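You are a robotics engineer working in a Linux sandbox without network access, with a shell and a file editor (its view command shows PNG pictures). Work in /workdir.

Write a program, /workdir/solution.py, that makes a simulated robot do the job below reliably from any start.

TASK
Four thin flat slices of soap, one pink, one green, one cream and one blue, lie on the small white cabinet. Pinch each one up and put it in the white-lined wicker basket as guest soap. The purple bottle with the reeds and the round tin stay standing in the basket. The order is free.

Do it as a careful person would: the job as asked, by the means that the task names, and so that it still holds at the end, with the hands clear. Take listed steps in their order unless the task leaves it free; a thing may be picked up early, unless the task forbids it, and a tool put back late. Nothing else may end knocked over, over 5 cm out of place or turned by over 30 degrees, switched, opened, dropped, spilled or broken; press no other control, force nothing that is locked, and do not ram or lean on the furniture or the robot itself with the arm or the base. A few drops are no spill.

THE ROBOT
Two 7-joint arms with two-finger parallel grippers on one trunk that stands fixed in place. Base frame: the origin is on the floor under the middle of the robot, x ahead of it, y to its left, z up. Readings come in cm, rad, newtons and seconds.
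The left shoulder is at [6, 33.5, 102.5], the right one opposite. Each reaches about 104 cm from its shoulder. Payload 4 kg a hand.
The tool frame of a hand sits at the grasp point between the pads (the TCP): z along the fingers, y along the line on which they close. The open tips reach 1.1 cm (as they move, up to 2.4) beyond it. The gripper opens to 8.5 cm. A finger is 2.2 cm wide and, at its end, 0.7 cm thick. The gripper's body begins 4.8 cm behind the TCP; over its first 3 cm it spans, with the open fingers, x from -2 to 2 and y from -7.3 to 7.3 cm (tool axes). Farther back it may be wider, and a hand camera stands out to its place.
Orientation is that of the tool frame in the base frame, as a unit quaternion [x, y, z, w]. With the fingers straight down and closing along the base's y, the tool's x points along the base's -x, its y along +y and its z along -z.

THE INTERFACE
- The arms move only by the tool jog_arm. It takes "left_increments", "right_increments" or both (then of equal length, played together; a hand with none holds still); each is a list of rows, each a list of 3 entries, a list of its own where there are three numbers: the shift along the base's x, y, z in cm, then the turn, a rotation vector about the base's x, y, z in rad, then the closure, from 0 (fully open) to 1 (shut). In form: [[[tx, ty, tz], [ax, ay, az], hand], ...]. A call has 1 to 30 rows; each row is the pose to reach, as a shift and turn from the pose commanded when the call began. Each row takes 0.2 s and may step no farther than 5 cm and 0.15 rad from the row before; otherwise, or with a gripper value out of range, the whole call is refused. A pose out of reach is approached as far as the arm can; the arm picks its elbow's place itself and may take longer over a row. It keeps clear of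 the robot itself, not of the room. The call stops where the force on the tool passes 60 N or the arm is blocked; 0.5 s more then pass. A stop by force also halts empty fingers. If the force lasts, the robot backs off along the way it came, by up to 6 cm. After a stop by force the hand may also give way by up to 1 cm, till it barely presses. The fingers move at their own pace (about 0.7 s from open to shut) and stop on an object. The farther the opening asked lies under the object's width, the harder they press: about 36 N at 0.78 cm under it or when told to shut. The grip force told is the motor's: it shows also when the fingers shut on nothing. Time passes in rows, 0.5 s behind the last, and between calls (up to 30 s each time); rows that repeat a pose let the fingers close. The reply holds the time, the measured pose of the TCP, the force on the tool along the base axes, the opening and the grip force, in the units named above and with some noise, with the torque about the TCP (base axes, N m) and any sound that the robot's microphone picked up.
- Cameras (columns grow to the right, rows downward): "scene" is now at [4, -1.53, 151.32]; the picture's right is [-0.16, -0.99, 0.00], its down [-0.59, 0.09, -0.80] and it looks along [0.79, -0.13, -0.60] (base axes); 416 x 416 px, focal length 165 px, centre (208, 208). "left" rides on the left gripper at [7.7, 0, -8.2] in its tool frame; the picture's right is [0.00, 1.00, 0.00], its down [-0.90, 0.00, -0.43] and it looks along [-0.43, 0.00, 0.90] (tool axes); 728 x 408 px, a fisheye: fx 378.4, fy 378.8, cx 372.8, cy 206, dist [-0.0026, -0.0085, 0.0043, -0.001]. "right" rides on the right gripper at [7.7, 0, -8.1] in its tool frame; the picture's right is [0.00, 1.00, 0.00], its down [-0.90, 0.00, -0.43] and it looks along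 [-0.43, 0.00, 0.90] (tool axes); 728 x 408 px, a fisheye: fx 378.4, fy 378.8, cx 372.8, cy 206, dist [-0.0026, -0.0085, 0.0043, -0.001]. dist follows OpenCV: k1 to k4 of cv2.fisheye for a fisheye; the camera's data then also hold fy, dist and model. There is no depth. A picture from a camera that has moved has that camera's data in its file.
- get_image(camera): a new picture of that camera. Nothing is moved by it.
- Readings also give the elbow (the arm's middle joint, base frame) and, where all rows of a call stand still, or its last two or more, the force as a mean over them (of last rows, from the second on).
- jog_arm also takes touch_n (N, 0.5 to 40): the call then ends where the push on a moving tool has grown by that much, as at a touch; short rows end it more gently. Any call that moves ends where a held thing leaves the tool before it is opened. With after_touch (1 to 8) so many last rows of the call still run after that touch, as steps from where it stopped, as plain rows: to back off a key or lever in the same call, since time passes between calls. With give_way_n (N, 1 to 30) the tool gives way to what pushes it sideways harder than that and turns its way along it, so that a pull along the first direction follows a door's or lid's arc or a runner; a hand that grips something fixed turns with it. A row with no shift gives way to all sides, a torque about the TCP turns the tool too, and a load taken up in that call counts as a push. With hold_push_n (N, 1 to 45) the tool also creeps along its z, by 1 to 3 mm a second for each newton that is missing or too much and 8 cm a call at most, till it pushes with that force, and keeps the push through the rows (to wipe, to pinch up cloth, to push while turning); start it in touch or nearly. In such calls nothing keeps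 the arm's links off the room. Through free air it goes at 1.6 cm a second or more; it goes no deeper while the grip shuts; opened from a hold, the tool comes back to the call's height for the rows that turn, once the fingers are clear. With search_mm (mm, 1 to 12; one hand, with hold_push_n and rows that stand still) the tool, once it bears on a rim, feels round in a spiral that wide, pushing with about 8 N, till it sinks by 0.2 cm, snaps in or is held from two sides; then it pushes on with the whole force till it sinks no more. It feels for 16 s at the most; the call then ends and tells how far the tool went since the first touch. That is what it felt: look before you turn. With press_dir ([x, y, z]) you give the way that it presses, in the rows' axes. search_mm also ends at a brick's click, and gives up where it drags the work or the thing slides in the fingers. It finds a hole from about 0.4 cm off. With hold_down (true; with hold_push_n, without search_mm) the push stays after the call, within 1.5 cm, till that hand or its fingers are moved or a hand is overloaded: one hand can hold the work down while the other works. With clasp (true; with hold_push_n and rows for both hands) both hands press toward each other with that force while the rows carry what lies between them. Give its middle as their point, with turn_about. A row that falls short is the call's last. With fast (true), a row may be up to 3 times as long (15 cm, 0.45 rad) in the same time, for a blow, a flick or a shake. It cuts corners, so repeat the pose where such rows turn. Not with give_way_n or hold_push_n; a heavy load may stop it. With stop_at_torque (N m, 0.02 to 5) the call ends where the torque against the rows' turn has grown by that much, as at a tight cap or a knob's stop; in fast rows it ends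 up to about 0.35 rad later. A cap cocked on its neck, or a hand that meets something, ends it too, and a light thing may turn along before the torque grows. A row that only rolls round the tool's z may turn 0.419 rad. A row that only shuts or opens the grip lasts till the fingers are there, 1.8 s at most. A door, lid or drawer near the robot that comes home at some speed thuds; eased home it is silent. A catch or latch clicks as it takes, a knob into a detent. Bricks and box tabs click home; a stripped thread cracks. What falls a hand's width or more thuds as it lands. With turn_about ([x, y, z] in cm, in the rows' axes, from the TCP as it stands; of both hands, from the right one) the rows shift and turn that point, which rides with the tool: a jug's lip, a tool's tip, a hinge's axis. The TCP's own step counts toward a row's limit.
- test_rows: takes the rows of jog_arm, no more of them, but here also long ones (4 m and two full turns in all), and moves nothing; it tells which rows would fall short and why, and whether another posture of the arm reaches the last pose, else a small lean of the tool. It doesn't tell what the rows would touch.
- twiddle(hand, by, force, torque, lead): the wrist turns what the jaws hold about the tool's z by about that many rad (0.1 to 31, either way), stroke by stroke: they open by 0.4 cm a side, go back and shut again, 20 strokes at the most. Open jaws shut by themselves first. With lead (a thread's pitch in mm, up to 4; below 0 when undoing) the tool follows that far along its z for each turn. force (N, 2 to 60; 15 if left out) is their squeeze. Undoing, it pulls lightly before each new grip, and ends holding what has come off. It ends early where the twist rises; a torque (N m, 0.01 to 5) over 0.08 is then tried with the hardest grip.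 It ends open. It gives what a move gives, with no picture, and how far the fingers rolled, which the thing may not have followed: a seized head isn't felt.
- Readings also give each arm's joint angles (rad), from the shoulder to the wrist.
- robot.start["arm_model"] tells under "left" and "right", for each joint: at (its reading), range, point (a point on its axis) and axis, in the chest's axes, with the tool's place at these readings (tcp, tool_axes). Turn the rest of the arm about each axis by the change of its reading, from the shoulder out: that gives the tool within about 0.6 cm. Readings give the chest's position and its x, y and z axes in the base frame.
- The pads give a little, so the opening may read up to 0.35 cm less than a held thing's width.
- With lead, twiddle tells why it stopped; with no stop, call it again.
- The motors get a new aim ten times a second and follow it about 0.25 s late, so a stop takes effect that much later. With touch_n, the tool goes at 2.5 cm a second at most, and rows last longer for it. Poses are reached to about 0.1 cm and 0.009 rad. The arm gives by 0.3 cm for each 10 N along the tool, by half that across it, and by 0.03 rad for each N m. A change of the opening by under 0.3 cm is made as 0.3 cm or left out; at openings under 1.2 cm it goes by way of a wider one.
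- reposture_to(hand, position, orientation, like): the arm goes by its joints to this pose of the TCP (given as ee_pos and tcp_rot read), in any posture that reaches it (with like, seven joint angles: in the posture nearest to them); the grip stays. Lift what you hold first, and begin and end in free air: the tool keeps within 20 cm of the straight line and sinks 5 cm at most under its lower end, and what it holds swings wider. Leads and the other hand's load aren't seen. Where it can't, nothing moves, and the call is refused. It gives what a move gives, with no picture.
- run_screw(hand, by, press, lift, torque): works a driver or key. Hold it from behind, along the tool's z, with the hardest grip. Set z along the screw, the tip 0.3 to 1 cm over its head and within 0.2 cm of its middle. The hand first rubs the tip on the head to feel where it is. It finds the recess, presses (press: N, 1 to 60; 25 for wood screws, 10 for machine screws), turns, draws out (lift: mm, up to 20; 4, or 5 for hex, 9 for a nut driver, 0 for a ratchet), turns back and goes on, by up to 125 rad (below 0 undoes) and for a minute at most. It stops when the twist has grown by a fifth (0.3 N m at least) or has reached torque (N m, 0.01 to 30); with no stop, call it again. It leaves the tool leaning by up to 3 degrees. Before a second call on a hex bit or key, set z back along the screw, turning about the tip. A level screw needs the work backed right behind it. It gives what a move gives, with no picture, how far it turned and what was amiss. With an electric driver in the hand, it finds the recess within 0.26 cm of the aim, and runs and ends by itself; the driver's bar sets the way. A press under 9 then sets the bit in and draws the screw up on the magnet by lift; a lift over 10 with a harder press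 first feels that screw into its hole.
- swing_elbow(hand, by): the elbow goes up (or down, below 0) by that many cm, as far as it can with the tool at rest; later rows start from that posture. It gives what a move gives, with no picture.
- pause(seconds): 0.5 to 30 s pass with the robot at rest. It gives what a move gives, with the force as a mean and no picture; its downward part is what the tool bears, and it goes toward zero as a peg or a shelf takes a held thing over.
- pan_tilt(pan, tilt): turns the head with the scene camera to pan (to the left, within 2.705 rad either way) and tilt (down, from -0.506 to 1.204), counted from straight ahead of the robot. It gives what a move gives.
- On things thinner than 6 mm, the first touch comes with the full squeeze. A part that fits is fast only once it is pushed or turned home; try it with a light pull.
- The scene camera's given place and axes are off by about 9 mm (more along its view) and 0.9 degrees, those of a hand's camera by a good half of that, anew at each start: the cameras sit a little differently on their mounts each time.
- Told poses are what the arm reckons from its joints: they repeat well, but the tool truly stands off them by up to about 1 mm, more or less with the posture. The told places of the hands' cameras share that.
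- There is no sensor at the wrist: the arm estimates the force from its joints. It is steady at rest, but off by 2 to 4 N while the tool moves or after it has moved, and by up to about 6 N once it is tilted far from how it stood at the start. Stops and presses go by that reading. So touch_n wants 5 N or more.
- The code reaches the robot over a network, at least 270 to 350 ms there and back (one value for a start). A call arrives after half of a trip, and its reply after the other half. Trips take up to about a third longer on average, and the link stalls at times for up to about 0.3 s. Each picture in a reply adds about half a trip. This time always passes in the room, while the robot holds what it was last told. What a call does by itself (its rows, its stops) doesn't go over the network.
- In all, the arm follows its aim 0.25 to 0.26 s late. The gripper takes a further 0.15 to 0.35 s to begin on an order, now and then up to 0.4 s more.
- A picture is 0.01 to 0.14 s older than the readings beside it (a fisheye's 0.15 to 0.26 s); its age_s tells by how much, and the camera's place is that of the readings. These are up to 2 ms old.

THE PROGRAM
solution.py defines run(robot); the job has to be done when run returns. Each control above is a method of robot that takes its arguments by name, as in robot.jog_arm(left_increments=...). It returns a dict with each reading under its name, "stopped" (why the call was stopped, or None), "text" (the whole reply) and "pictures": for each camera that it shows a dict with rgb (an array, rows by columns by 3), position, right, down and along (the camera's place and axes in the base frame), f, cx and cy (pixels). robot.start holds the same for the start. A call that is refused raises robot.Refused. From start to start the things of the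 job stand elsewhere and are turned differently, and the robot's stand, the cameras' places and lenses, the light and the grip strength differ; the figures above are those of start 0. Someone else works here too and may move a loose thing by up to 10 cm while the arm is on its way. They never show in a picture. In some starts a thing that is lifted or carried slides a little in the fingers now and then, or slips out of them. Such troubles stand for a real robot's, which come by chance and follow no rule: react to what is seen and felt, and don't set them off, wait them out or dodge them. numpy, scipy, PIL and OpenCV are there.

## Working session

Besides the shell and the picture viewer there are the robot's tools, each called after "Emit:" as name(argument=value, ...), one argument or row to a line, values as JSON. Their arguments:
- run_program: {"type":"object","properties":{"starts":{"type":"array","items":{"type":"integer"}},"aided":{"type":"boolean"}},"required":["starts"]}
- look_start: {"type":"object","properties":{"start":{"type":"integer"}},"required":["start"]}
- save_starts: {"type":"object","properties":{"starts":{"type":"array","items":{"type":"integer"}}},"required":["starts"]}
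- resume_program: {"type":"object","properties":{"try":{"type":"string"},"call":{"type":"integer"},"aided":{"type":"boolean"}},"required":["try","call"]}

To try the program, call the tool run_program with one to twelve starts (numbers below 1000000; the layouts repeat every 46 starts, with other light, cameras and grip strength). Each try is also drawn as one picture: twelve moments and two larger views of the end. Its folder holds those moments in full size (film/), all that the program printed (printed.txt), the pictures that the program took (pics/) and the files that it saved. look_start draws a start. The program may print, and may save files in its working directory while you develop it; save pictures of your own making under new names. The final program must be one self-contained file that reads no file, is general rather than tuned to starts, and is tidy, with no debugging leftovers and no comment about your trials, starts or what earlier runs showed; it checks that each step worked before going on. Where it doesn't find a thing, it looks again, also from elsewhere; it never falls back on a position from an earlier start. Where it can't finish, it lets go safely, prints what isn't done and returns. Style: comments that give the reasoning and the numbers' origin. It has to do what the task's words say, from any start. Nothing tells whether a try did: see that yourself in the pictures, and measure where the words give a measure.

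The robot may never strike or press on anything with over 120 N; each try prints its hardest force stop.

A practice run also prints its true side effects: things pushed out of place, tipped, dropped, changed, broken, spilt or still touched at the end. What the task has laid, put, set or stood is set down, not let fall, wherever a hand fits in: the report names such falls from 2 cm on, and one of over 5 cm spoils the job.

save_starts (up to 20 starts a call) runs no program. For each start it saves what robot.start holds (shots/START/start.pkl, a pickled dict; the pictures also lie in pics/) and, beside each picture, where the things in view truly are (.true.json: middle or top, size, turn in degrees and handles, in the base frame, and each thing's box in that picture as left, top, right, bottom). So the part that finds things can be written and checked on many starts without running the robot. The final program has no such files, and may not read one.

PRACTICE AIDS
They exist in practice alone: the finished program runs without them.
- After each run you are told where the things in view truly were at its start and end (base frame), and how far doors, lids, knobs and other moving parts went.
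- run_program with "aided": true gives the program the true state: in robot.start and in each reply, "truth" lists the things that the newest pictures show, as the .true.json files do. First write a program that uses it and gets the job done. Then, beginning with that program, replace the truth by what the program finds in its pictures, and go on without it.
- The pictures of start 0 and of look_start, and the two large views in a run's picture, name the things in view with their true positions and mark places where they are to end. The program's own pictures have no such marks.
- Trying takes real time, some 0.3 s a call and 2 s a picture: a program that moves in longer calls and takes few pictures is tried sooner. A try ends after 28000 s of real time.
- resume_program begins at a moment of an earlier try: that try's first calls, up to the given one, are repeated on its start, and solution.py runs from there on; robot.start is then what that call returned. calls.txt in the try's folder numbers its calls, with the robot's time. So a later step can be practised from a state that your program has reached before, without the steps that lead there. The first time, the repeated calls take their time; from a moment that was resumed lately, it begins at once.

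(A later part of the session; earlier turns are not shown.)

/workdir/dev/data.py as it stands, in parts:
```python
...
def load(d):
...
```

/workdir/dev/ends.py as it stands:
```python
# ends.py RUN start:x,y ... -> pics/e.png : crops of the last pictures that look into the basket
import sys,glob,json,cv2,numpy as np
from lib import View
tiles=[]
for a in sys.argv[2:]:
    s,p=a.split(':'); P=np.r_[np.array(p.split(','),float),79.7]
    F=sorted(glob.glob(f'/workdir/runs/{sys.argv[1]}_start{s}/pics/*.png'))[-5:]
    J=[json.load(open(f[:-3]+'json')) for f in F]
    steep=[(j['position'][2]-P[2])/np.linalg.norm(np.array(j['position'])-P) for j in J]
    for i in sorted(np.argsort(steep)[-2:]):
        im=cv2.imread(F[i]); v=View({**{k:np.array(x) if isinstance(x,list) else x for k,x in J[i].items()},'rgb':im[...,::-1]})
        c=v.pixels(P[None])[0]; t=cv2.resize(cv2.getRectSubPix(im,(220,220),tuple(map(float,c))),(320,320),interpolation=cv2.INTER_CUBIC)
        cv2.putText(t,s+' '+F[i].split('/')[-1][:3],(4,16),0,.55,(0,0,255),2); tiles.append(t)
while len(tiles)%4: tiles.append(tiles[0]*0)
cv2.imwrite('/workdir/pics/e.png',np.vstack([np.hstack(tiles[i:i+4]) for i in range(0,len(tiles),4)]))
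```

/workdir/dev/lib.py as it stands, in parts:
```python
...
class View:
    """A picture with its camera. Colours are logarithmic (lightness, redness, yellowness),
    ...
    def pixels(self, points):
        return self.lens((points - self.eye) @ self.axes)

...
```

Emit:
run_program(
  starts=[34,35,36,37,38,39,40,41,42,43,44,45],
)

```text
start 34: the program ran to its end; ended at 515 s after 236 calls; force stops 0; side effects: none; picture: runs/029_start34/film.png
truly, at the start (base frame, cm): soap end middle [77.2, -5.4, 78.7], turned -124.0 degrees; soap end middle [77.6, -11.2, 78.7], turned 160.0 degrees; soap end middle [84.8, -6.0, 78.7], turned 147.0 degrees; soap end middle [78.3, 21.7, 78.7], turned 90.0 degrees
truly, at the end (base frame, cm): soap end middle [85.6, 14.9, 80.2], turned -97.0 degrees; soap end middle [82.6, 15.6, 80.2], turned -96.0 degrees; hair band middle [65.8, 59.5, 85.0], its own corners [[62.5, 59.3, 75.0], [66.7, 59.0, 74.6], [68.7, 60.8, 78.0], [64.2, 60.6, 77.5]], 11% lying open; sweatshirt middle [76.9, 66.8, 98.8], its own corners (two of the hem, then the upper outer ends) [[65.8, 79.8, 58.0], [88.8, 53.5, 69.1], [90.8, 75.3, 127.8], [79.2, 85.3, 126.9]], the middle of its top edge [83.8, 78.8, 127.8], 25% lying open; basin tap lever middle [85.0, -49.8, 92.1], turned to -0.0 degrees (shut 0.0, open 25.0)
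truly, parts that move: basin tap lever turns from 0 (shut) to 25 (open) degrees: -0 at the start, -0 to -0 on the way, -0 at the end; pop-up plug slides from 0 (shut) to 11 (open) mm: -0 at the start, -0 to -0 on the way, -0 at the end
All four are in the basket.

start 35: the program ran to its end; ended at 543 s after 238 calls; force stops 0; side effects: none; picture: runs/029_start35/film.png
truly, at the start (base frame, cm): soap end middle [91.5, -23.7, 78.7], turned -170.0 degrees; soap end middle [92.5, -16.7, 78.7], turned 91.0 degrees; soap end middle [83.0, -23.3, 78.7], turned -142.0 degrees; soap end middle [84.4, 11.7, 78.7], turned 90.0 degrees
truly, at the end (base frame, cm): soap end middle [92.6, 4.4, 81.2], turned 91.0 degrees; soap end middle [88.0, 5.9, 79.2], turned -94.0 degrees; soap end middle [91.8, 5.7, 79.2], turned 176.0 degrees; soap end middle [92.2, 4.4, 80.2], turned 93.0 degrees; hair band middle [65.8, 49.5, 85.0], its own corners [[62.5, 49.3, 75.0], [66.7, 49.0, 74.6], [68.7, 50.8, 78.0], [64.2, 50.6, 77.5]], 11% lying open; sweatshirt middle [76.9, 56.8, 98.8], its own corners (two of the hem, then the upper outer ends) [[65.8, 69.8, 58.0], [88.8, 43.5, 69.1], [90.8, 65.3, 127.8], [79.2, 75.3, 126.9]], the middle of its top edge [83.8, 68.8, 127.8], 25% lying open
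truly, parts that move: basin tap lever turns from 0 (shut) to 25 (open) degrees: -0 at the start, -0 to -0 on the way, -0 at the end
All four are in the basket.

start 36: the program ran to its end; ended at 415 s after 185 calls; force stops 0; side effects: none; picture: runs/029_start36/film.png
truly, at the start (base frame, cm): soap end middle [66.9, -11.3, 78.7], turned 82.0 degrees; wicker basket top [75.3, 9.5, 78.7], turned 0.0 degrees; soap end middle [75.0, -5.9, 78.7], turned 78.0 degrees; soap end middle [81.4, -6.6, 78.7], turned 128.0 degrees; soap end middle [72.8, 21.7, 78.7], turned 90.0 degrees; diffuser flower middle [78.9, 4.4, 88.9], turned -20.0 degrees; diffuser reed middle [78.5, 5.8, 89.8], turned -110.0 degrees; diffuser reed middle [78.9, 6.3, 90.0], turned -155.0 degrees; diffuser reed middle [78.5, 5.1, 89.6], turned -65.0 degrees; patterned tin middle [74.3, 11.0, 82.9], turned -12.0 degrees; diffuser reed middle [79.6, 6.3, 90.2], turned 160.0 degrees; diffuser reed middle [79.7, 4.7, 90.8], turned 25.0 degrees; diffuser reed middle [80.1, 5.8, 90.4], turned 115.0 degrees; diffuser reed middle [80.1, 5.2, 90.6], turned 70.0 degrees
truly, at the end (base frame, cm): wicker basket top [75.3, 9.5, 78.7], turned 0.0 degrees; soap end middle [80.5, 14.9, 80.2], turned 70.0 degrees; soap end middle [76.3, 15.2, 80.2], turned 173.0 degrees; hair band middle [55.8, 59.5, 85.0], its own corners [[52.5, 59.3, 75.0], [56.7, 59.0, 74.6], [58.7, 60.8, 78.0], [54.2, 60.6, 77.5]], 11% lying open; basin tap lever middle [75.0, -49.8, 92.1], turned to -0.0 degrees (shut 0.0, open 25.0); sweatshirt middle [66.9, 66.8, 98.8], its own corners (two of the hem, then the upper outer ends) [[55.8, 79.8, 58.0], [78.8, 53.5, 69.1], [80.8, 75.3, 127.8], [69.2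, 85.3, 126.9]], the middle of its top edge [73.8, 78.8, 127.8], 25% lying open; toothbrush middle [80.7, -36.9, 89.9], turned -23.0 degrees; tap head middle [79.3, -49.8, 90.9], turned to -0.0 degrees (shut -40.0, open 40.0); toothbrush middle [81.5, -33.1, 90.0], turned -59.0 degrees; toothbrush middle [82.5, -36.9, 89.8], turned 29.0 degrees; tongue cleaner middle [82.7, -32.0, 91.3], turned 1.0 degrees; soap pump middle [79.4, -58.6, 93.5], slid to -0.0 (shut 0.0, open 1.1); toothbrush holder middle [80.2, -34.5, 84.9], turned 0.0 degrees; pop-up plug middle [63.9, -49.5, 71.7], slid to -0.0 (shut 0.0, open 1.1); empty toothpaste tube middle [82.2, -42.5, 87.5], turned -90.0 degrees
truly, parts that move: basin tap lever turns from 0 (shut) to 25 (open) degrees: -0 at the start, -0 to -0 on the way, -0 at the end; tap head turns from -40 (shut) to 40 (open) degrees: -0 at the start, -0 to -0 on the way, -0 at the end; soap pump slides from 0 (shut) to 11 (open) mm: -0 at the start, -0 to -0 on the way, -0 at the end; pop-up plug slides from 0 (shut) to 11 (open) mm: -0 at the start, -0 to -0 on the way, -0 at the end
All four are in the basket.

start 37: the program ran to its end; ended at 336 s after 159 calls; force stops 0; side effects: none; picture: runs/029_start37/film.png
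truly, at the start (base frame, cm): soap end middle [86.8, -8.5, 78.7], turned 93.0 degrees; soap end middle [72.7, -8.5, 78.7], turned 13.0 degrees; soap end middle [81.5, -9.1, 78.7], turned 158.0 degrees; soap end middle [78.7, 21.7, 78.7], turned 90.0 degrees; hair band middle [60.8, 59.5, 85.0], its own corners [[57.5, 59.3, 75.0], [61.7, 59.0, 74.6], [63.7, 60.8, 78.0], [59.2, 60.6, 77.5]], 11% lying open; patterned tin middle [80.2, 11.0, 82.9], turned -12.0 degrees
truly, at the end (base frame, cm): soap end middle [85.7, 14.9, 80.2], turned 179.0 degrees; soap end middle [86.4, 14.6, 79.2], turned 82.0 degrees; soap end middle [82.9, 15.6, 80.8], turned -94.0 degrees; hair band middle [60.8, 59.5, 85.0], its own corners [[57.5, 59.3, 75.0], [61.7, 59.0, 74.6], [63.7, 60.8, 78.0], [59.2, 60.6, 77.5]], 11% lying open; sweatshirt middle [71.9, 66.8, 98.8], its own corners (two of the hem, then the upper outer ends) [[60.8, 79.8, 58.0], [83.8, 53.5, 69.1], [85.8, 75.3, 127.8], [74.2, 85.3, 126.9]], the middle of its top edge [78.8, 78.8, 127.8], 25% lying open; basin tap lever middle [80.0, -49.8, 92.1], turned to -0.0 degrees (shut 0.0, open 25.0); toothbrush middle [85.7, -36.9, 89.9], turned -23.0 degrees; tap head middle [84.3, -49.8, 90.9], turned to -0.0 degrees (shut -40.0, open 40.0); toothbrush middle [86.5, -33.1, 90.0], turned -59.0 degrees; toothbrush middle [87.5, -36.9, 89.8], turned 29.0 degrees; pop-up plug middle [68.9, -49.5, 71.7], slid to -0.0 (shut 0.0, open 1.1); tongue cleaner middle [87.7, -32.0, 91.3], turned 1.0 degrees
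truly, parts that move: basin tap lever turns from 0 (shut) to 25 (open) degrees: -0 at the start, -0 to -0 on the way, -0 at the end; tap head turns from -40 (shut) to 40 (open) degrees: -0 at the start, -0 to -0 on the way, -0 at the end; pop-up plug slides from 0 (shut) to 11 (open) mm: -0 at the start, -0 to -0 on the way, -0 at the end
All four are in the basket.

start 38: the program ran to its end; ended at 450 s after 205 calls; force stops 0; side effects: none; picture: runs/029_start38/film.png
truly, at the start (base frame, cm): soap end middle [78.2, -12.0, 78.7], turned 112.0 degrees; wicker basket top [81.0, 9.5, 78.7], turned 0.0 degrees; soap end middle [81.7, -4.8, 78.7], turned -134.0 degrees; soap end middle [72.5, -5.8, 78.7], turned 154.0 degrees; soap end middle [78.5, 21.7, 78.7], turned 90.0 degrees
truly, at the end (base frame, cm): soap end middle [83.1, 14.5, 79.2], turned -85.0 degrees; soap end middle [83.3, 15.8, 80.2], turned -92.0 degrees; soap end middle [86.1, 14.0, 80.2], turned -103.0 degrees; hair band middle [60.8, 59.5, 85.0], its own corners [[57.5, 59.3, 75.0], [61.7, 59.0, 74.6], [63.7, 60.8, 78.0], [59.2, 60.6, 77.5]], 11% lying open; basin tap lever middle [80.0, -49.8, 92.1], turned to -0.0 degrees (shut 0.0, open 25.0); sweatshirt middle [71.9, 66.8, 98.8], its own corners (two of the hem, then the upper outer ends) [[60.8, 79.8, 58.0], [83.8, 53.5, 69.1], [85.8, 75.3, 127.8], [74.2, 85.3, 126.9]], the middle of its top edge [78.8, 78.8, 127.8], 25% lying open; tap head middle [84.3, -49.8, 90.9], turned to -0.0 degrees (shut -40.0, open 40.0); toothbrush middle [85.7, -36.9, 89.9], turned -23.0 degrees; pop-up plug middle [68.9, -49.5, 71.7], slid to -0.0 (shut 0.0, open 1.1); toothbrush middle [86.5, -33.1, 90.0], turned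 -59.0 degrees; toothbrush middle [87.5, -36.9, 89.8], turned 29.0 degrees
truly, parts that move: basin tap lever turns from 0 (shut) to 25 (open) degrees: -0 at the start, -0 to -0 on the way, -0 at the end; tap head turns from -40 (shut) to 40 (open) degrees: -0 at the start, -0 to -0 on the way, -0 at the end; pop-up plug slides from 0 (shut) to 11 (open) mm: -0 at the start, -0 to -0 on the way, -0 at the end; soap pump slides from 0 (shut) to 11 (open) mm: -0 at the start, -0 to -0 on the way, -0 at the end
All four are in the basket.

start 39: the program ran to its end; ended at 389 s after 179 calls; force stops 0; side effects: none; picture: runs/029_start39/film.png
truly, at the start (base frame, cm): soap end middle [80.8, -12.1, 78.7], turned 53.0 degrees; soap end middle [66.6, -7.7, 78.7], turned -68.0 degrees; soap end middle [77.7, -6.0, 78.7], turned 1.0 degrees; soap end middle [73.4, 21.7, 78.7], turned 90.0 degrees; diffuser flower middle [79.5, 4.4, 88.9], turned -20.0 degrees; patterned tin middle [74.9, 11.0, 82.9], turned -12.0 degrees; diffuser reed middle [79.1, 5.8, 89.8], turned -110.0 degrees; diffuser reed middle [79.5, 6.3, 90.0], turned -155.0 degrees; diffuser reed middle [79.1, 5.1, 89.6], turned -65.0 degrees; diffuser reed middle [80.2, 6.3, 90.2], turned 160.0 degrees
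truly, at the end (base frame, cm): soap end middle [79.9, 14.8, 80.2], turned 166.0 degrees; soap end middle [80.2, 15.0, 79.2], turned -96.0 degrees; soap end middle [74.5, 15.5, 79.2], turned 91.0 degrees; soap end middle [77.4, 16.1, 79.2], turned 88.0 degrees; hair band middle [55.8, 59.5, 85.0], its own corners [[52.5, 59.3, 75.0], [56.7, 59.0, 74.6], [58.7, 60.8, 78.0], [54.2, 60.6, 77.5]], 11% lying open; sweatshirt middle [66.9, 66.8, 98.8], its own corners (two of the hem, then the upper outer ends) [[55.8, 79.8, 58.0], [78.8, 53.5, 69.1], [80.8, 75.3, 127.8], [69.2, 85.3, 126.9]], the middle of its top edge [73.8, 78.8, 127.8], 25% lying open; basin tap lever middle [75.0, -49.8, 92.1], turned to -0.0 degrees (shut 0.0, open 25.0); toothbrush middle [80.7, -36.9, 89.9], turned -23.0 degrees; tap head middle [79.3, -49.8, 90.9], turned to -0.0 degrees (shut -40.0, open 40.0); toothbrush middle [81.5, -33.1, 90.0], turned -59.0 degrees; toothbrush middle [82.5, -36.9, 89.8], turned 29.0 degrees; tongue cleaner middle [82.7, -32.0, 91.3], turned 1.0 degrees; toothbrush holder middle [80.2, -34.5, 84.9], turned 0.0 degrees; soap pump middle [79.4, -58.6, 93.5], slid to -0.0 (shut 0.0, open 1.1); empty toothpaste tube middle [82.2, -42.5, 87.5], turned -90.0 degrees; pop-up plug middle [63.9, -49.5, 71.7], slid to -0.0 (shut 0.0, open 1.1)
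truly, parts that move: basin tap lever turns from 0 (shut) to 25 (open) degrees: -0 at the start, -0 to -0 on the way, -0 at the end; tap head turns from -40 (shut) to 40 (open) degrees: -0 at the start, -0 to -0 on the way, -0 at the end; soap pump slides from 0 (shut) to 11 (open) mm: -0 at the start, -0 to -0 on the way, -0 at the end; pop-up plug slides from 0 (shut) to 11 (open) mm: -0 at the start, -0 to -0 on the way, -0 at the end
All four are in the basket.

start 40: the program ran to its end; ended at 378 s after 169 calls; force stops 0; side effects: none; picture: runs/029_start40/film.png
truly, at the start (base frame, cm): soap end middle [72.7, -10.5, 78.7], turned 179.0 degrees; wicker basket top [73.5, 9.5, 78.7], turned 0.0 degrees; soap end middle [67.5, -13.0, 78.7], turned 90.0 degrees; soap end middle [80.6, -8.0, 78.7], turned -19.0 degrees; soap end middle [71.0, 21.7, 78.7], turned 90.0 degrees; diffuser flower middle [77.1, 4.4, 88.9], turned -20.0 degrees; diffuser reed middle [76.7, 5.1, 89.6], turned -65.0 degrees; diffuser reed middle [76.7, 5.8, 89.8], turned -110.0 degrees; diffuser reed middle [77.9, 4.7, 90.8], turned 25.0 degrees; diffuser reed middle [77.1, 6.3, 90.0], turned -155.0 degrees; diffuser reed middle [78.4, 5.2, 90.6], turned 70.0 degrees; diffuser reed middle [78.3, 5.9, 90.4], turned 115.0 degrees
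truly, at the end (base frame, cm): wicker basket top [73.5, 9.5, 78.7], turned 0.0 degrees; soap end middle [77.8, 15.2, 80.2], turned 83.0 degrees; soap end middle [74.9, 14.9, 80.2], turned 82.0 degrees; hair band middle [55.8, 59.5, 85.0], its own corners [[52.5, 59.3, 75.0], [56.7, 59.0, 74.6], [58.7, 60.8, 78.0], [54.2, 60.6, 77.5]], 11% lying open; basin tap lever middle [75.0, -49.8, 92.1], turned to -0.0 degrees (shut 0.0, open 25.0); sweatshirt middle [66.9, 66.8, 98.8], its own corners (two of the hem, then the upper outer ends) [[55.8, 79.8, 58.0], [78.8, 53.5, 69.1], [80.8, 75.3, 127.8], [69.2, 85.3, 126.9]], the middle of its top edge [73.8, 78.8, 127.8], 25% lying open; toothbrush middle [80.7, -36.9, 89.9], turned -23.0 degrees; tap head middle [79.3, -49.8, 90.9], turned to -0.0 degrees (shut -40.0, open 40.0); toothbrush middle [81.5, -33.1, 90.0], turned -59.0 degrees; toothbrush middle [82.5, -36.9, 89.8], turned 29.0 degrees; tongue cleaner middle [82.7, -32.0, 91.3], turned 1.0 degrees; soap pump middle [79.4, -58.6, 93.5], slid to -0.0 (shut 0.0, open 1.1); toothbrush holder middle [80.2, -34.5, 84.9], turned 0.0 degrees; pop-up plug middle [63.9, -49.5, 71.7], slid to -0.0 (shut 0.0, open 1.1); empty toothpaste tube middle [82.2, -42.5, 87.5], turned -90.0 degrees
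truly, parts that move: basin tap lever turns from 0 (shut) to 25 (open) degrees: -0 at the start, -0 to -0 on the way, -0 at the end; tap head turns from -40 (shut) to 40 (open) degrees: -0 at the start, -0 to -0 on the way, -0 at the end; soap pump slides from 0 (shut) to 11 (open) mm: -0 at the start, -0 to -0 on the way, -0 at the end; pop-up plug slides from 0 (shut) to 11 (open) mm: -0 at the start, -0 to -0 on the way, -0 at the end
All four are in the basket.

start 41: the program ran to its end; ended at 498 s after 232 calls; force stops 0; side effects: none; picture: runs/029_start41/film.png
truly, at the start (base frame, cm): soap end middle [90.4, -17.6, 78.7], turned -105.0 degrees; soap end middle [75.8, -22.5, 78.7], turned 144.0 degrees; soap end middle [82.0, -20.1, 78.7], turned -125.0 degrees; soap end middle [83.5, 11.7, 78.7], turned 90.0 degrees
truly, at the end (base frame, cm): soap end middle [88.5, 5.0, 79.7], turned 103.0 degrees; soap end middle [91.1, 4.9, 79.2], turned 103.0 degrees; soap end middle [92.1, 4.4, 81.2], turned 99.0 degrees; soap end middle [91.8, 4.5, 80.2], turned 104.0 degrees; hair band middle [65.8, 49.5, 85.0], its own corners [[62.5, 49.3, 75.0], [66.7, 49.0, 74.6], [68.7, 50.8, 78.0], [64.2, 50.6, 77.5]], 11% lying open; sweatshirt middle [76.9, 56.8, 98.8], its own corners (two of the hem, then the upper outer ends) [[65.8, 69.8, 58.0], [88.8, 43.5, 69.1], [90.8, 65.3, 127.8], [79.2, 75.3, 126.9]], the middle of its top edge [83.8, 68.8, 127.8], 25% lying open
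truly, parts that move: basin tap lever turns from 0 (shut) to 25 (open) degrees: -0 at the start, -0 to -0 on the way, -0 at the end; pop-up plug slides from 0 (shut) to 11 (open) mm: -0 at the start, -0 to -0 on the way, -0 at the end
All four are in the basket.

start 42: the program ran to its end; ended at 384 s after 184 calls; force stops 0; side effects: none; picture: runs/029_start42/film.png
truly, at the start (base frame, cm): soap end middle [66.7, -11.8, 78.7], turned -140.0 degrees; wicker basket top [72.0, 4.5, 78.7], turned 0.0 degrees; soap end middle [74.7, -10.7, 78.7], turned -92.0 degrees; soap end middle [81.4, -14.7, 78.7], turned 160.0 degrees; soap end middle [69.5, 16.7, 78.7], turned 90.0 degrees; diffuser flower middle [75.6, -0.6, 88.9], turned -20.0 degrees; diffuser reed middle [75.2, 0.1, 89.6], turned -65.0 degrees; diffuser reed middle [75.2, 0.8, 89.8], turned -110.0 degrees; diffuser reed middle [76.4, -0.3, 90.8], turned 25.0 degrees; diffuser reed middle [75.6, 1.3, 90.0], turned -155.0 degrees; diffuser reed middle [76.8, 0.2, 90.6], turned 70.0 degrees; diffuser reed middle [76.3, 1.3, 90.2], turned 160.0 degrees; diffuser reed middle [76.8, 0.8, 90.4], turned 115.0 degrees
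truly, at the end (base frame, cm): soap end middle [76.5, 10.1, 79.2], turned -93.0 degrees; wicker basket top [72.0, 4.5, 78.7], turned 0.0 degrees; soap end middle [76.3, 10.3, 80.2], turned -97.0 degrees; soap end middle [70.6, 10.1, 79.2], turned -84.0 degrees; soap end middle [73.6, 10.6, 79.2], turned 88.0 degrees; hair band middle [55.8, 54.5, 85.0], its own corners [[52.5, 54.3, 75.0], [56.7, 54.0, 74.6], [58.7, 55.8, 78.0], [54.2, 55.6, 77.5]], 11% lying open; sweatshirt middle [66.9, 61.8, 98.8], its own corners (two of the hem, then the upper outer ends) [[55.8, 74.8, 58.0], [78.8, 48.5, 69.1], [80.8, 70.3, 127.8], [69.2, 80.3, 126.9]], the middle of its top edge [73.8, 73.8, 127.8], 25% lying open; basin tap lever middle [75.0, -54.8, 92.1], turned to -0.0 degrees (shut 0.0, open 25.0); toothbrush middle [80.7, -41.9, 89.9], turned -23.0 degrees; tap head middle [79.3, -54.8, 90.9], turned to -0.0 degrees (shut -40.0, open 40.0); toothbrush middle [81.5, -38.1, 90.0], turned -59.0 degrees; toothbrush middle [82.5, -41.9, 89.8], turned 29.0 degrees; tongue cleaner middle [82.7, -37.0, 91.3], turned 1.0 degrees; toothbrush holder middle [80.2, -39.5, 84.9], turned 0.0 degrees; soap pump middle [79.4, -63.6, 93.5], slid to -0.0 (shut 0.0, open 1.1); pop-up plug middle [63.9, -54.5, 71.7], slid to -0.0 (shut 0.0, open 1.1)
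truly, parts that move: basin tap lever turns from 0 (shut) to 25 (open) degrees: -0 at the start, -0 to -0 on the way, -0 at the end; tap head turns from -40 (shut) to 40 (open) degrees: -0 at the start, -0 to -0 on the way, -0 at the end; soap pump slides from 0 (shut) to 11 (open) mm: -0 at the start, -0 to -0 on the way, -0 at the end; pop-up plug slides from 0 (shut) to 11 (open) mm: -0 at the start, -0 to -0 on the way, -0 at the end
All four are in the basket.

start 43: the program ran to its end; ended at 407 s after 181 calls; force stops 0; side effects: none; picture: runs/029_start43/film.png
truly, at the start (base frame, cm): soap end middle [79.4, -16.3, 78.7], turned -122.0 degrees; soap end middle [86.1, -14.4, 78.7], turned 96.0 degrees; soap end middle [72.3, -15.8, 78.7], turned -180.0 degrees; soap end middle [73.7, 16.7, 78.7], turned 90.0 degrees
truly, at the end (base frame, cm): soap end middle [81.5, 9.2, 80.2], turned -106.0 degrees; soap end middle [78.5, 10.5, 80.7], turned 172.0 degrees; soap end middle [77.8, 10.3, 79.2], turned 84.0 degrees; soap end middle [80.8, 10.0, 79.2], turned 87.0 degrees; hair band middle [60.8, 54.5, 85.0], its own corners [[57.5, 54.3, 75.0], [61.7, 54.0, 74.6], [63.7, 55.8, 78.0], [59.2, 55.6, 77.5]], 11% lying open; sweatshirt middle [71.9, 61.8, 98.8], its own corners (two of the hem, then the upper outer ends) [[60.8, 74.8, 58.0], [83.8, 48.5, 69.1], [85.8, 70.3, 127.8], [74.2, 80.3, 126.9]], the middle of its top edge [78.8, 73.8, 127.8], 25% lying open; basin tap lever middle [80.0, -54.8, 92.1], turned to -0.0 degrees (shut 0.0, open 25.0); toothbrush middle [85.7, -41.9, 89.9], turned -23.0 degrees; tap head middle [84.3, -54.8, 90.9], turned to -0.0 degrees (shut -40.0, open 40.0); toothbrush middle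 [86.5, -38.1, 90.0], turned -59.0 degrees
truly, parts that move: basin tap lever turns from 0 (shut) to 25 (open) degrees: -0 at the start, -0 to -0 on the way, -0 at the end; tap head turns from -40 (shut) to 40 (open) degrees: -0 at the start, -0 to -0 on the way, -0 at the end
All four are in the basket.

start 44: the program ran to its end; ended at 474 s after 215 calls; force stops 0; side effects: none; picture: runs/029_start44/film.png
truly, at the start (base frame, cm): soap end middle [81.3, -4.6, 78.7], turned -120.0 degrees; soap end middle [70.5, -13.0, 78.7], turned 90.0 degrees; soap end middle [84.6, -11.8, 78.7], turned -24.0 degrees; soap end middle [74.0, 21.7, 78.7], turned 90.0 degrees; diffuser flower middle [80.1, 4.4, 88.9], turned -20.0 degrees; patterned tin middle [75.5, 11.0, 82.9], turned -12.0 degrees; diffuser reed middle [79.7, 5.8, 89.8], turned -110.0 degrees; diffuser reed middle [80.1, 6.3, 90.0], turned -155.0 degrees; diffuser reed middle [79.7, 5.1, 89.6], turned -65.0 degrees; diffuser reed middle [81.3, 5.8, 90.4], turned 115.0 degrees; diffuser reed middle [81.3, 5.2, 90.6], turned 70.0 degrees; wicker basket middle [76.5, 9.5, 82.6], turned 3.0 degrees
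truly, at the end (base frame, cm): soap end middle [78.0, 15.5, 80.2], turned 84.0 degrees; soap end middle [78.2, 15.4, 79.2], turned -93.0 degrees; soap end middle [80.8, 14.3, 80.2], turned 71.0 degrees; soap end middle [81.2, 15.1, 79.2], turned 86.0 degrees; hair band middle [60.8, 59.5, 85.0], its own corners [[57.5, 59.3, 75.0], [61.7, 59.0, 74.6], [63.7, 60.8, 78.0], [59.2, 60.6, 77.5]], 11% lying open; sweatshirt middle [71.9, 66.8, 98.8], its own corners (two of the hem, then the upper outer ends) [[60.8, 79.8, 58.0], [83.8, 53.5, 69.1], [85.8, 75.3, 127.8], [74.2, 85.3, 126.9]], the middle of its top edge [78.8, 78.8, 127.8], 25% lying open; basin tap lever middle [80.0, -49.8, 92.1], turned to -0.0 degrees (shut 0.0, open 25.0); tap head middle [84.3, -49.8, 90.9], turned to -0.0 degrees (shut -40.0, open 40.0); toothbrush middle [85.7, -36.9, 89.9], turned -23.0 degrees; toothbrush middle [86.5, -33.1, 90.0], turned -59.0 degrees; pop-up plug middle [68.9, -49.5, 71.7], slid to -0.0 (shut 0.0, open 1.1); toothbrush middle [87.5, -36.9, 89.8], turned 29.0 degrees
truly, parts that move: basin tap lever turns from 0 (shut) to 25 (open) degrees: -0 at the start, -0 to -0 on the way, -0 at the end; tap head turns from -40 (shut) to 40 (open) degrees: -0 at the start, -0 to -0 on the way, -0 at the end; pop-up plug slides from 0 (shut) to 11 (open) mm: -0 at the start, -0 to -0 on the way, -0 at the end
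All four are in the basket.

start 45: the program ran to its end; ended at 350 s after 161 calls; force stops 0; side effects: none; picture: runs/029_start45/film.png
truly, at the start (base frame, cm): soap end middle [75.3, -15.6, 78.7], turned -123.0 degrees; soap end middle [86.1, -22.5, 78.7], turned 129.0 degrees; soap end middle [80.5, -23.0, 78.7], turned 62.0 degrees; soap end middle [84.3, 11.7, 78.7], turned 90.0 degrees
truly, at the end (base frame, cm): soap end middle [91.1, 5.7, 79.2], turned 176.0 degrees; wicker basket top [86.8, -0.5, 78.7], turned 0.0 degrees; soap end middle [86.6, 5.0, 79.2], turned 106.0 degrees; soap end middle [91.5, 5.5, 80.2], turned -7.0 degrees; soap end middle [92.0, 4.7, 81.2], turned 93.0 degrees; hair band middle [65.8, 49.5, 85.0], its own corners [[62.5, 49.3, 75.0], [66.7, 49.0, 74.6], [68.7, 50.8, 78.0], [64.2, 50.6, 77.5]], 11% lying open; sweatshirt middle [76.9, 56.8, 98.8], its own corners (two of the hem, then the upper outer ends) [[65.8, 69.8, 58.0], [88.8, 43.5, 69.1], [90.8, 65.3, 127.8], [79.2, 75.3, 126.9]], the middle of its top edge [83.8, 68.8, 127.8], 25% lying open
truly, parts that move: basin tap lever turns from 0 (shut) to 25 (open) degrees: -0 at the start, -0 to -0 on the way, -0 at the end
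All four are in the basket.
```

```bash
cd /workdir/dev; python3 ends.py 029 35:90,5 41:90,5 42:74,10 43:79,10 44:79,15 45:90,5; cp ../pics/e.png ../pics/e2.png; python3 ends.py 029 34:84,15 36:78,15 37:84,15 38:84,15 40:76,15 39:77,15
```

```text
(no output)
```

View /workdir/pics/e.png

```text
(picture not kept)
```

View /workdir/pics/e2.png

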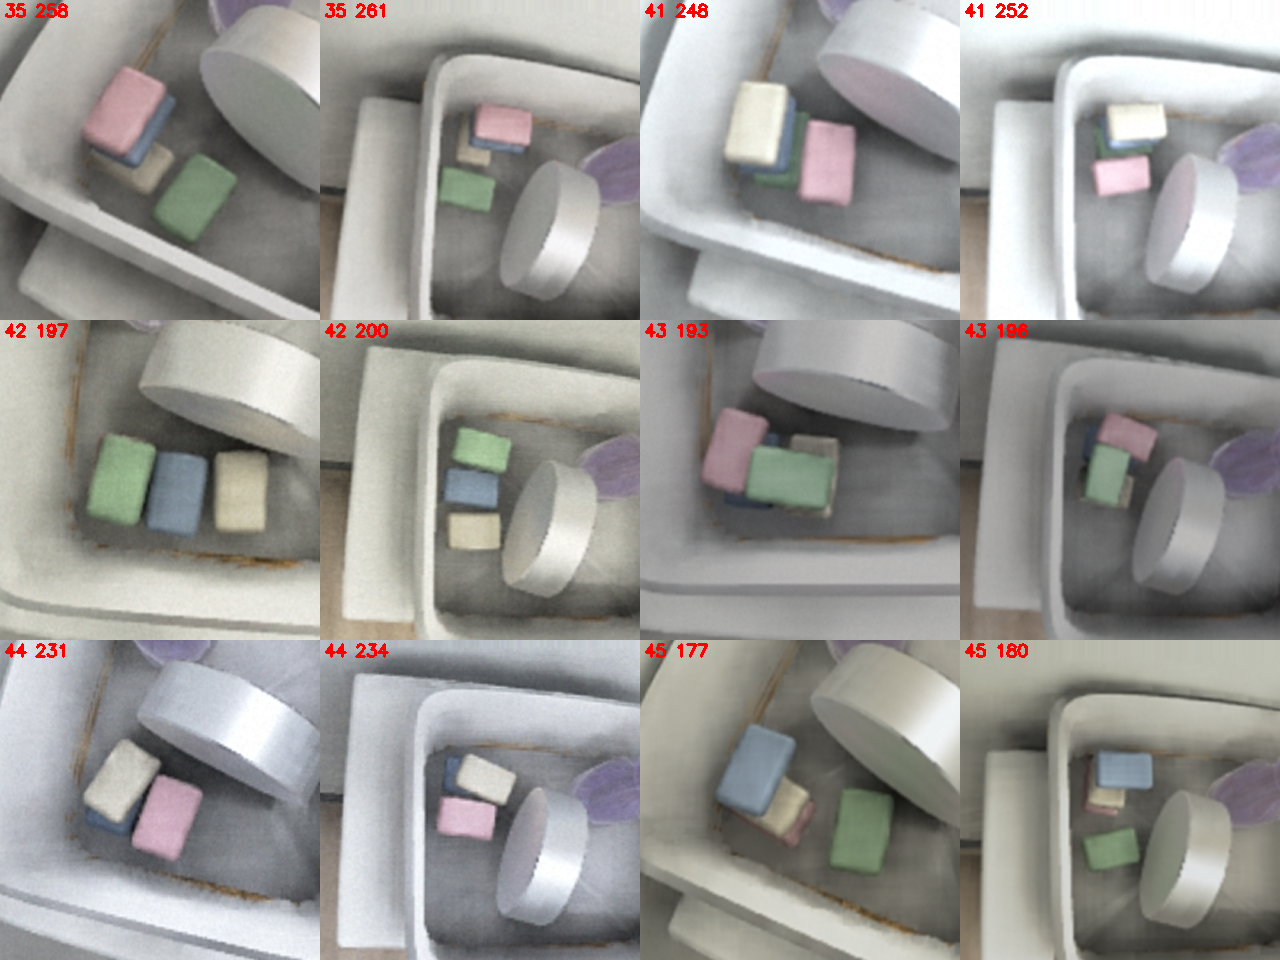

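```bash
cd /workdir/dev; md5sum ../solution.py; cat src/*.py | md5sum; python3 - <<'P'
import glob,json,cv2,numpy as np
from lib import View
rows=[]
for s,p in (('34',(84,15)),('40',(76,15))):
    P=np.r_[p,79.7]; F=sorted(glob.glob(f'/workdir/runs/029_start{s}/pics/*.png')); C=[]
    for f in F:
        j=json.load(open(f[:-3]+'json')); d=np.array(j['position'])-P
        if 'scene' not in f: C.append((np.linalg.norm(d-(-3,1,24.3)),f,j))
    row=[]
    for _,f,j in sorted(sorted(C,key=lambda c:c[0])[:4],key=lambda c:c[1]):
        im=cv2.imread(f); v=View({**{k:np.array(x) if isinstance(x,list) else x for k,x in j.items()},'rgb':im[...,::-1]})
        t=cv2.resize(cv2.getRectSubPix(im,(220,220),tuple(map(float,v.pixels(P[None])[0]))),(320,320),interpolation=cv2.INTER_CUBIC)
        cv2.putText(t,s+' '+f.split('/')[-1][:3],(4,16),0,.55,(0,0,255),2); row.append(t)
    rows.append(np.hstack(row))
cv2.imwrite('/workdir/pics/e3.png',np.vstack(rows))
P
cat /workdir/runs/029_start*/printed.txt | sort | uniq -c
```

```text
539a0f9898a9fc0aea386ff2c6295a51  ../solution.py
539a0f9898a9fc0aea386ff2c6295a51  -
     12 All four are in the basket.
```

View /workdir/pics/e3.png

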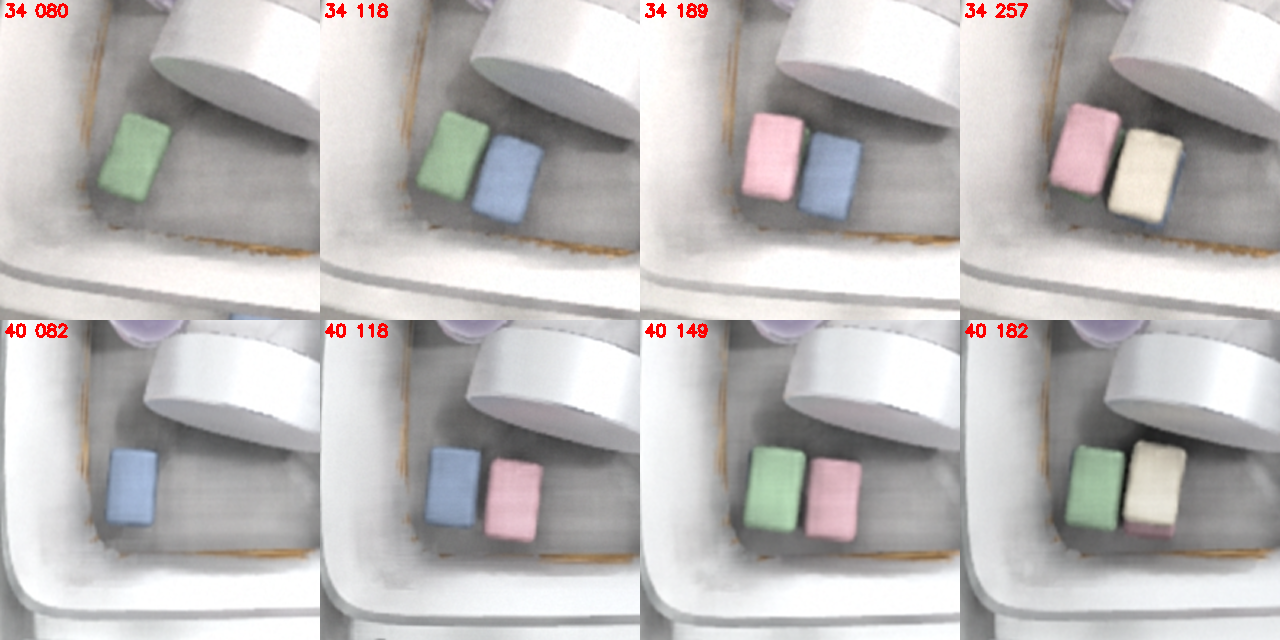

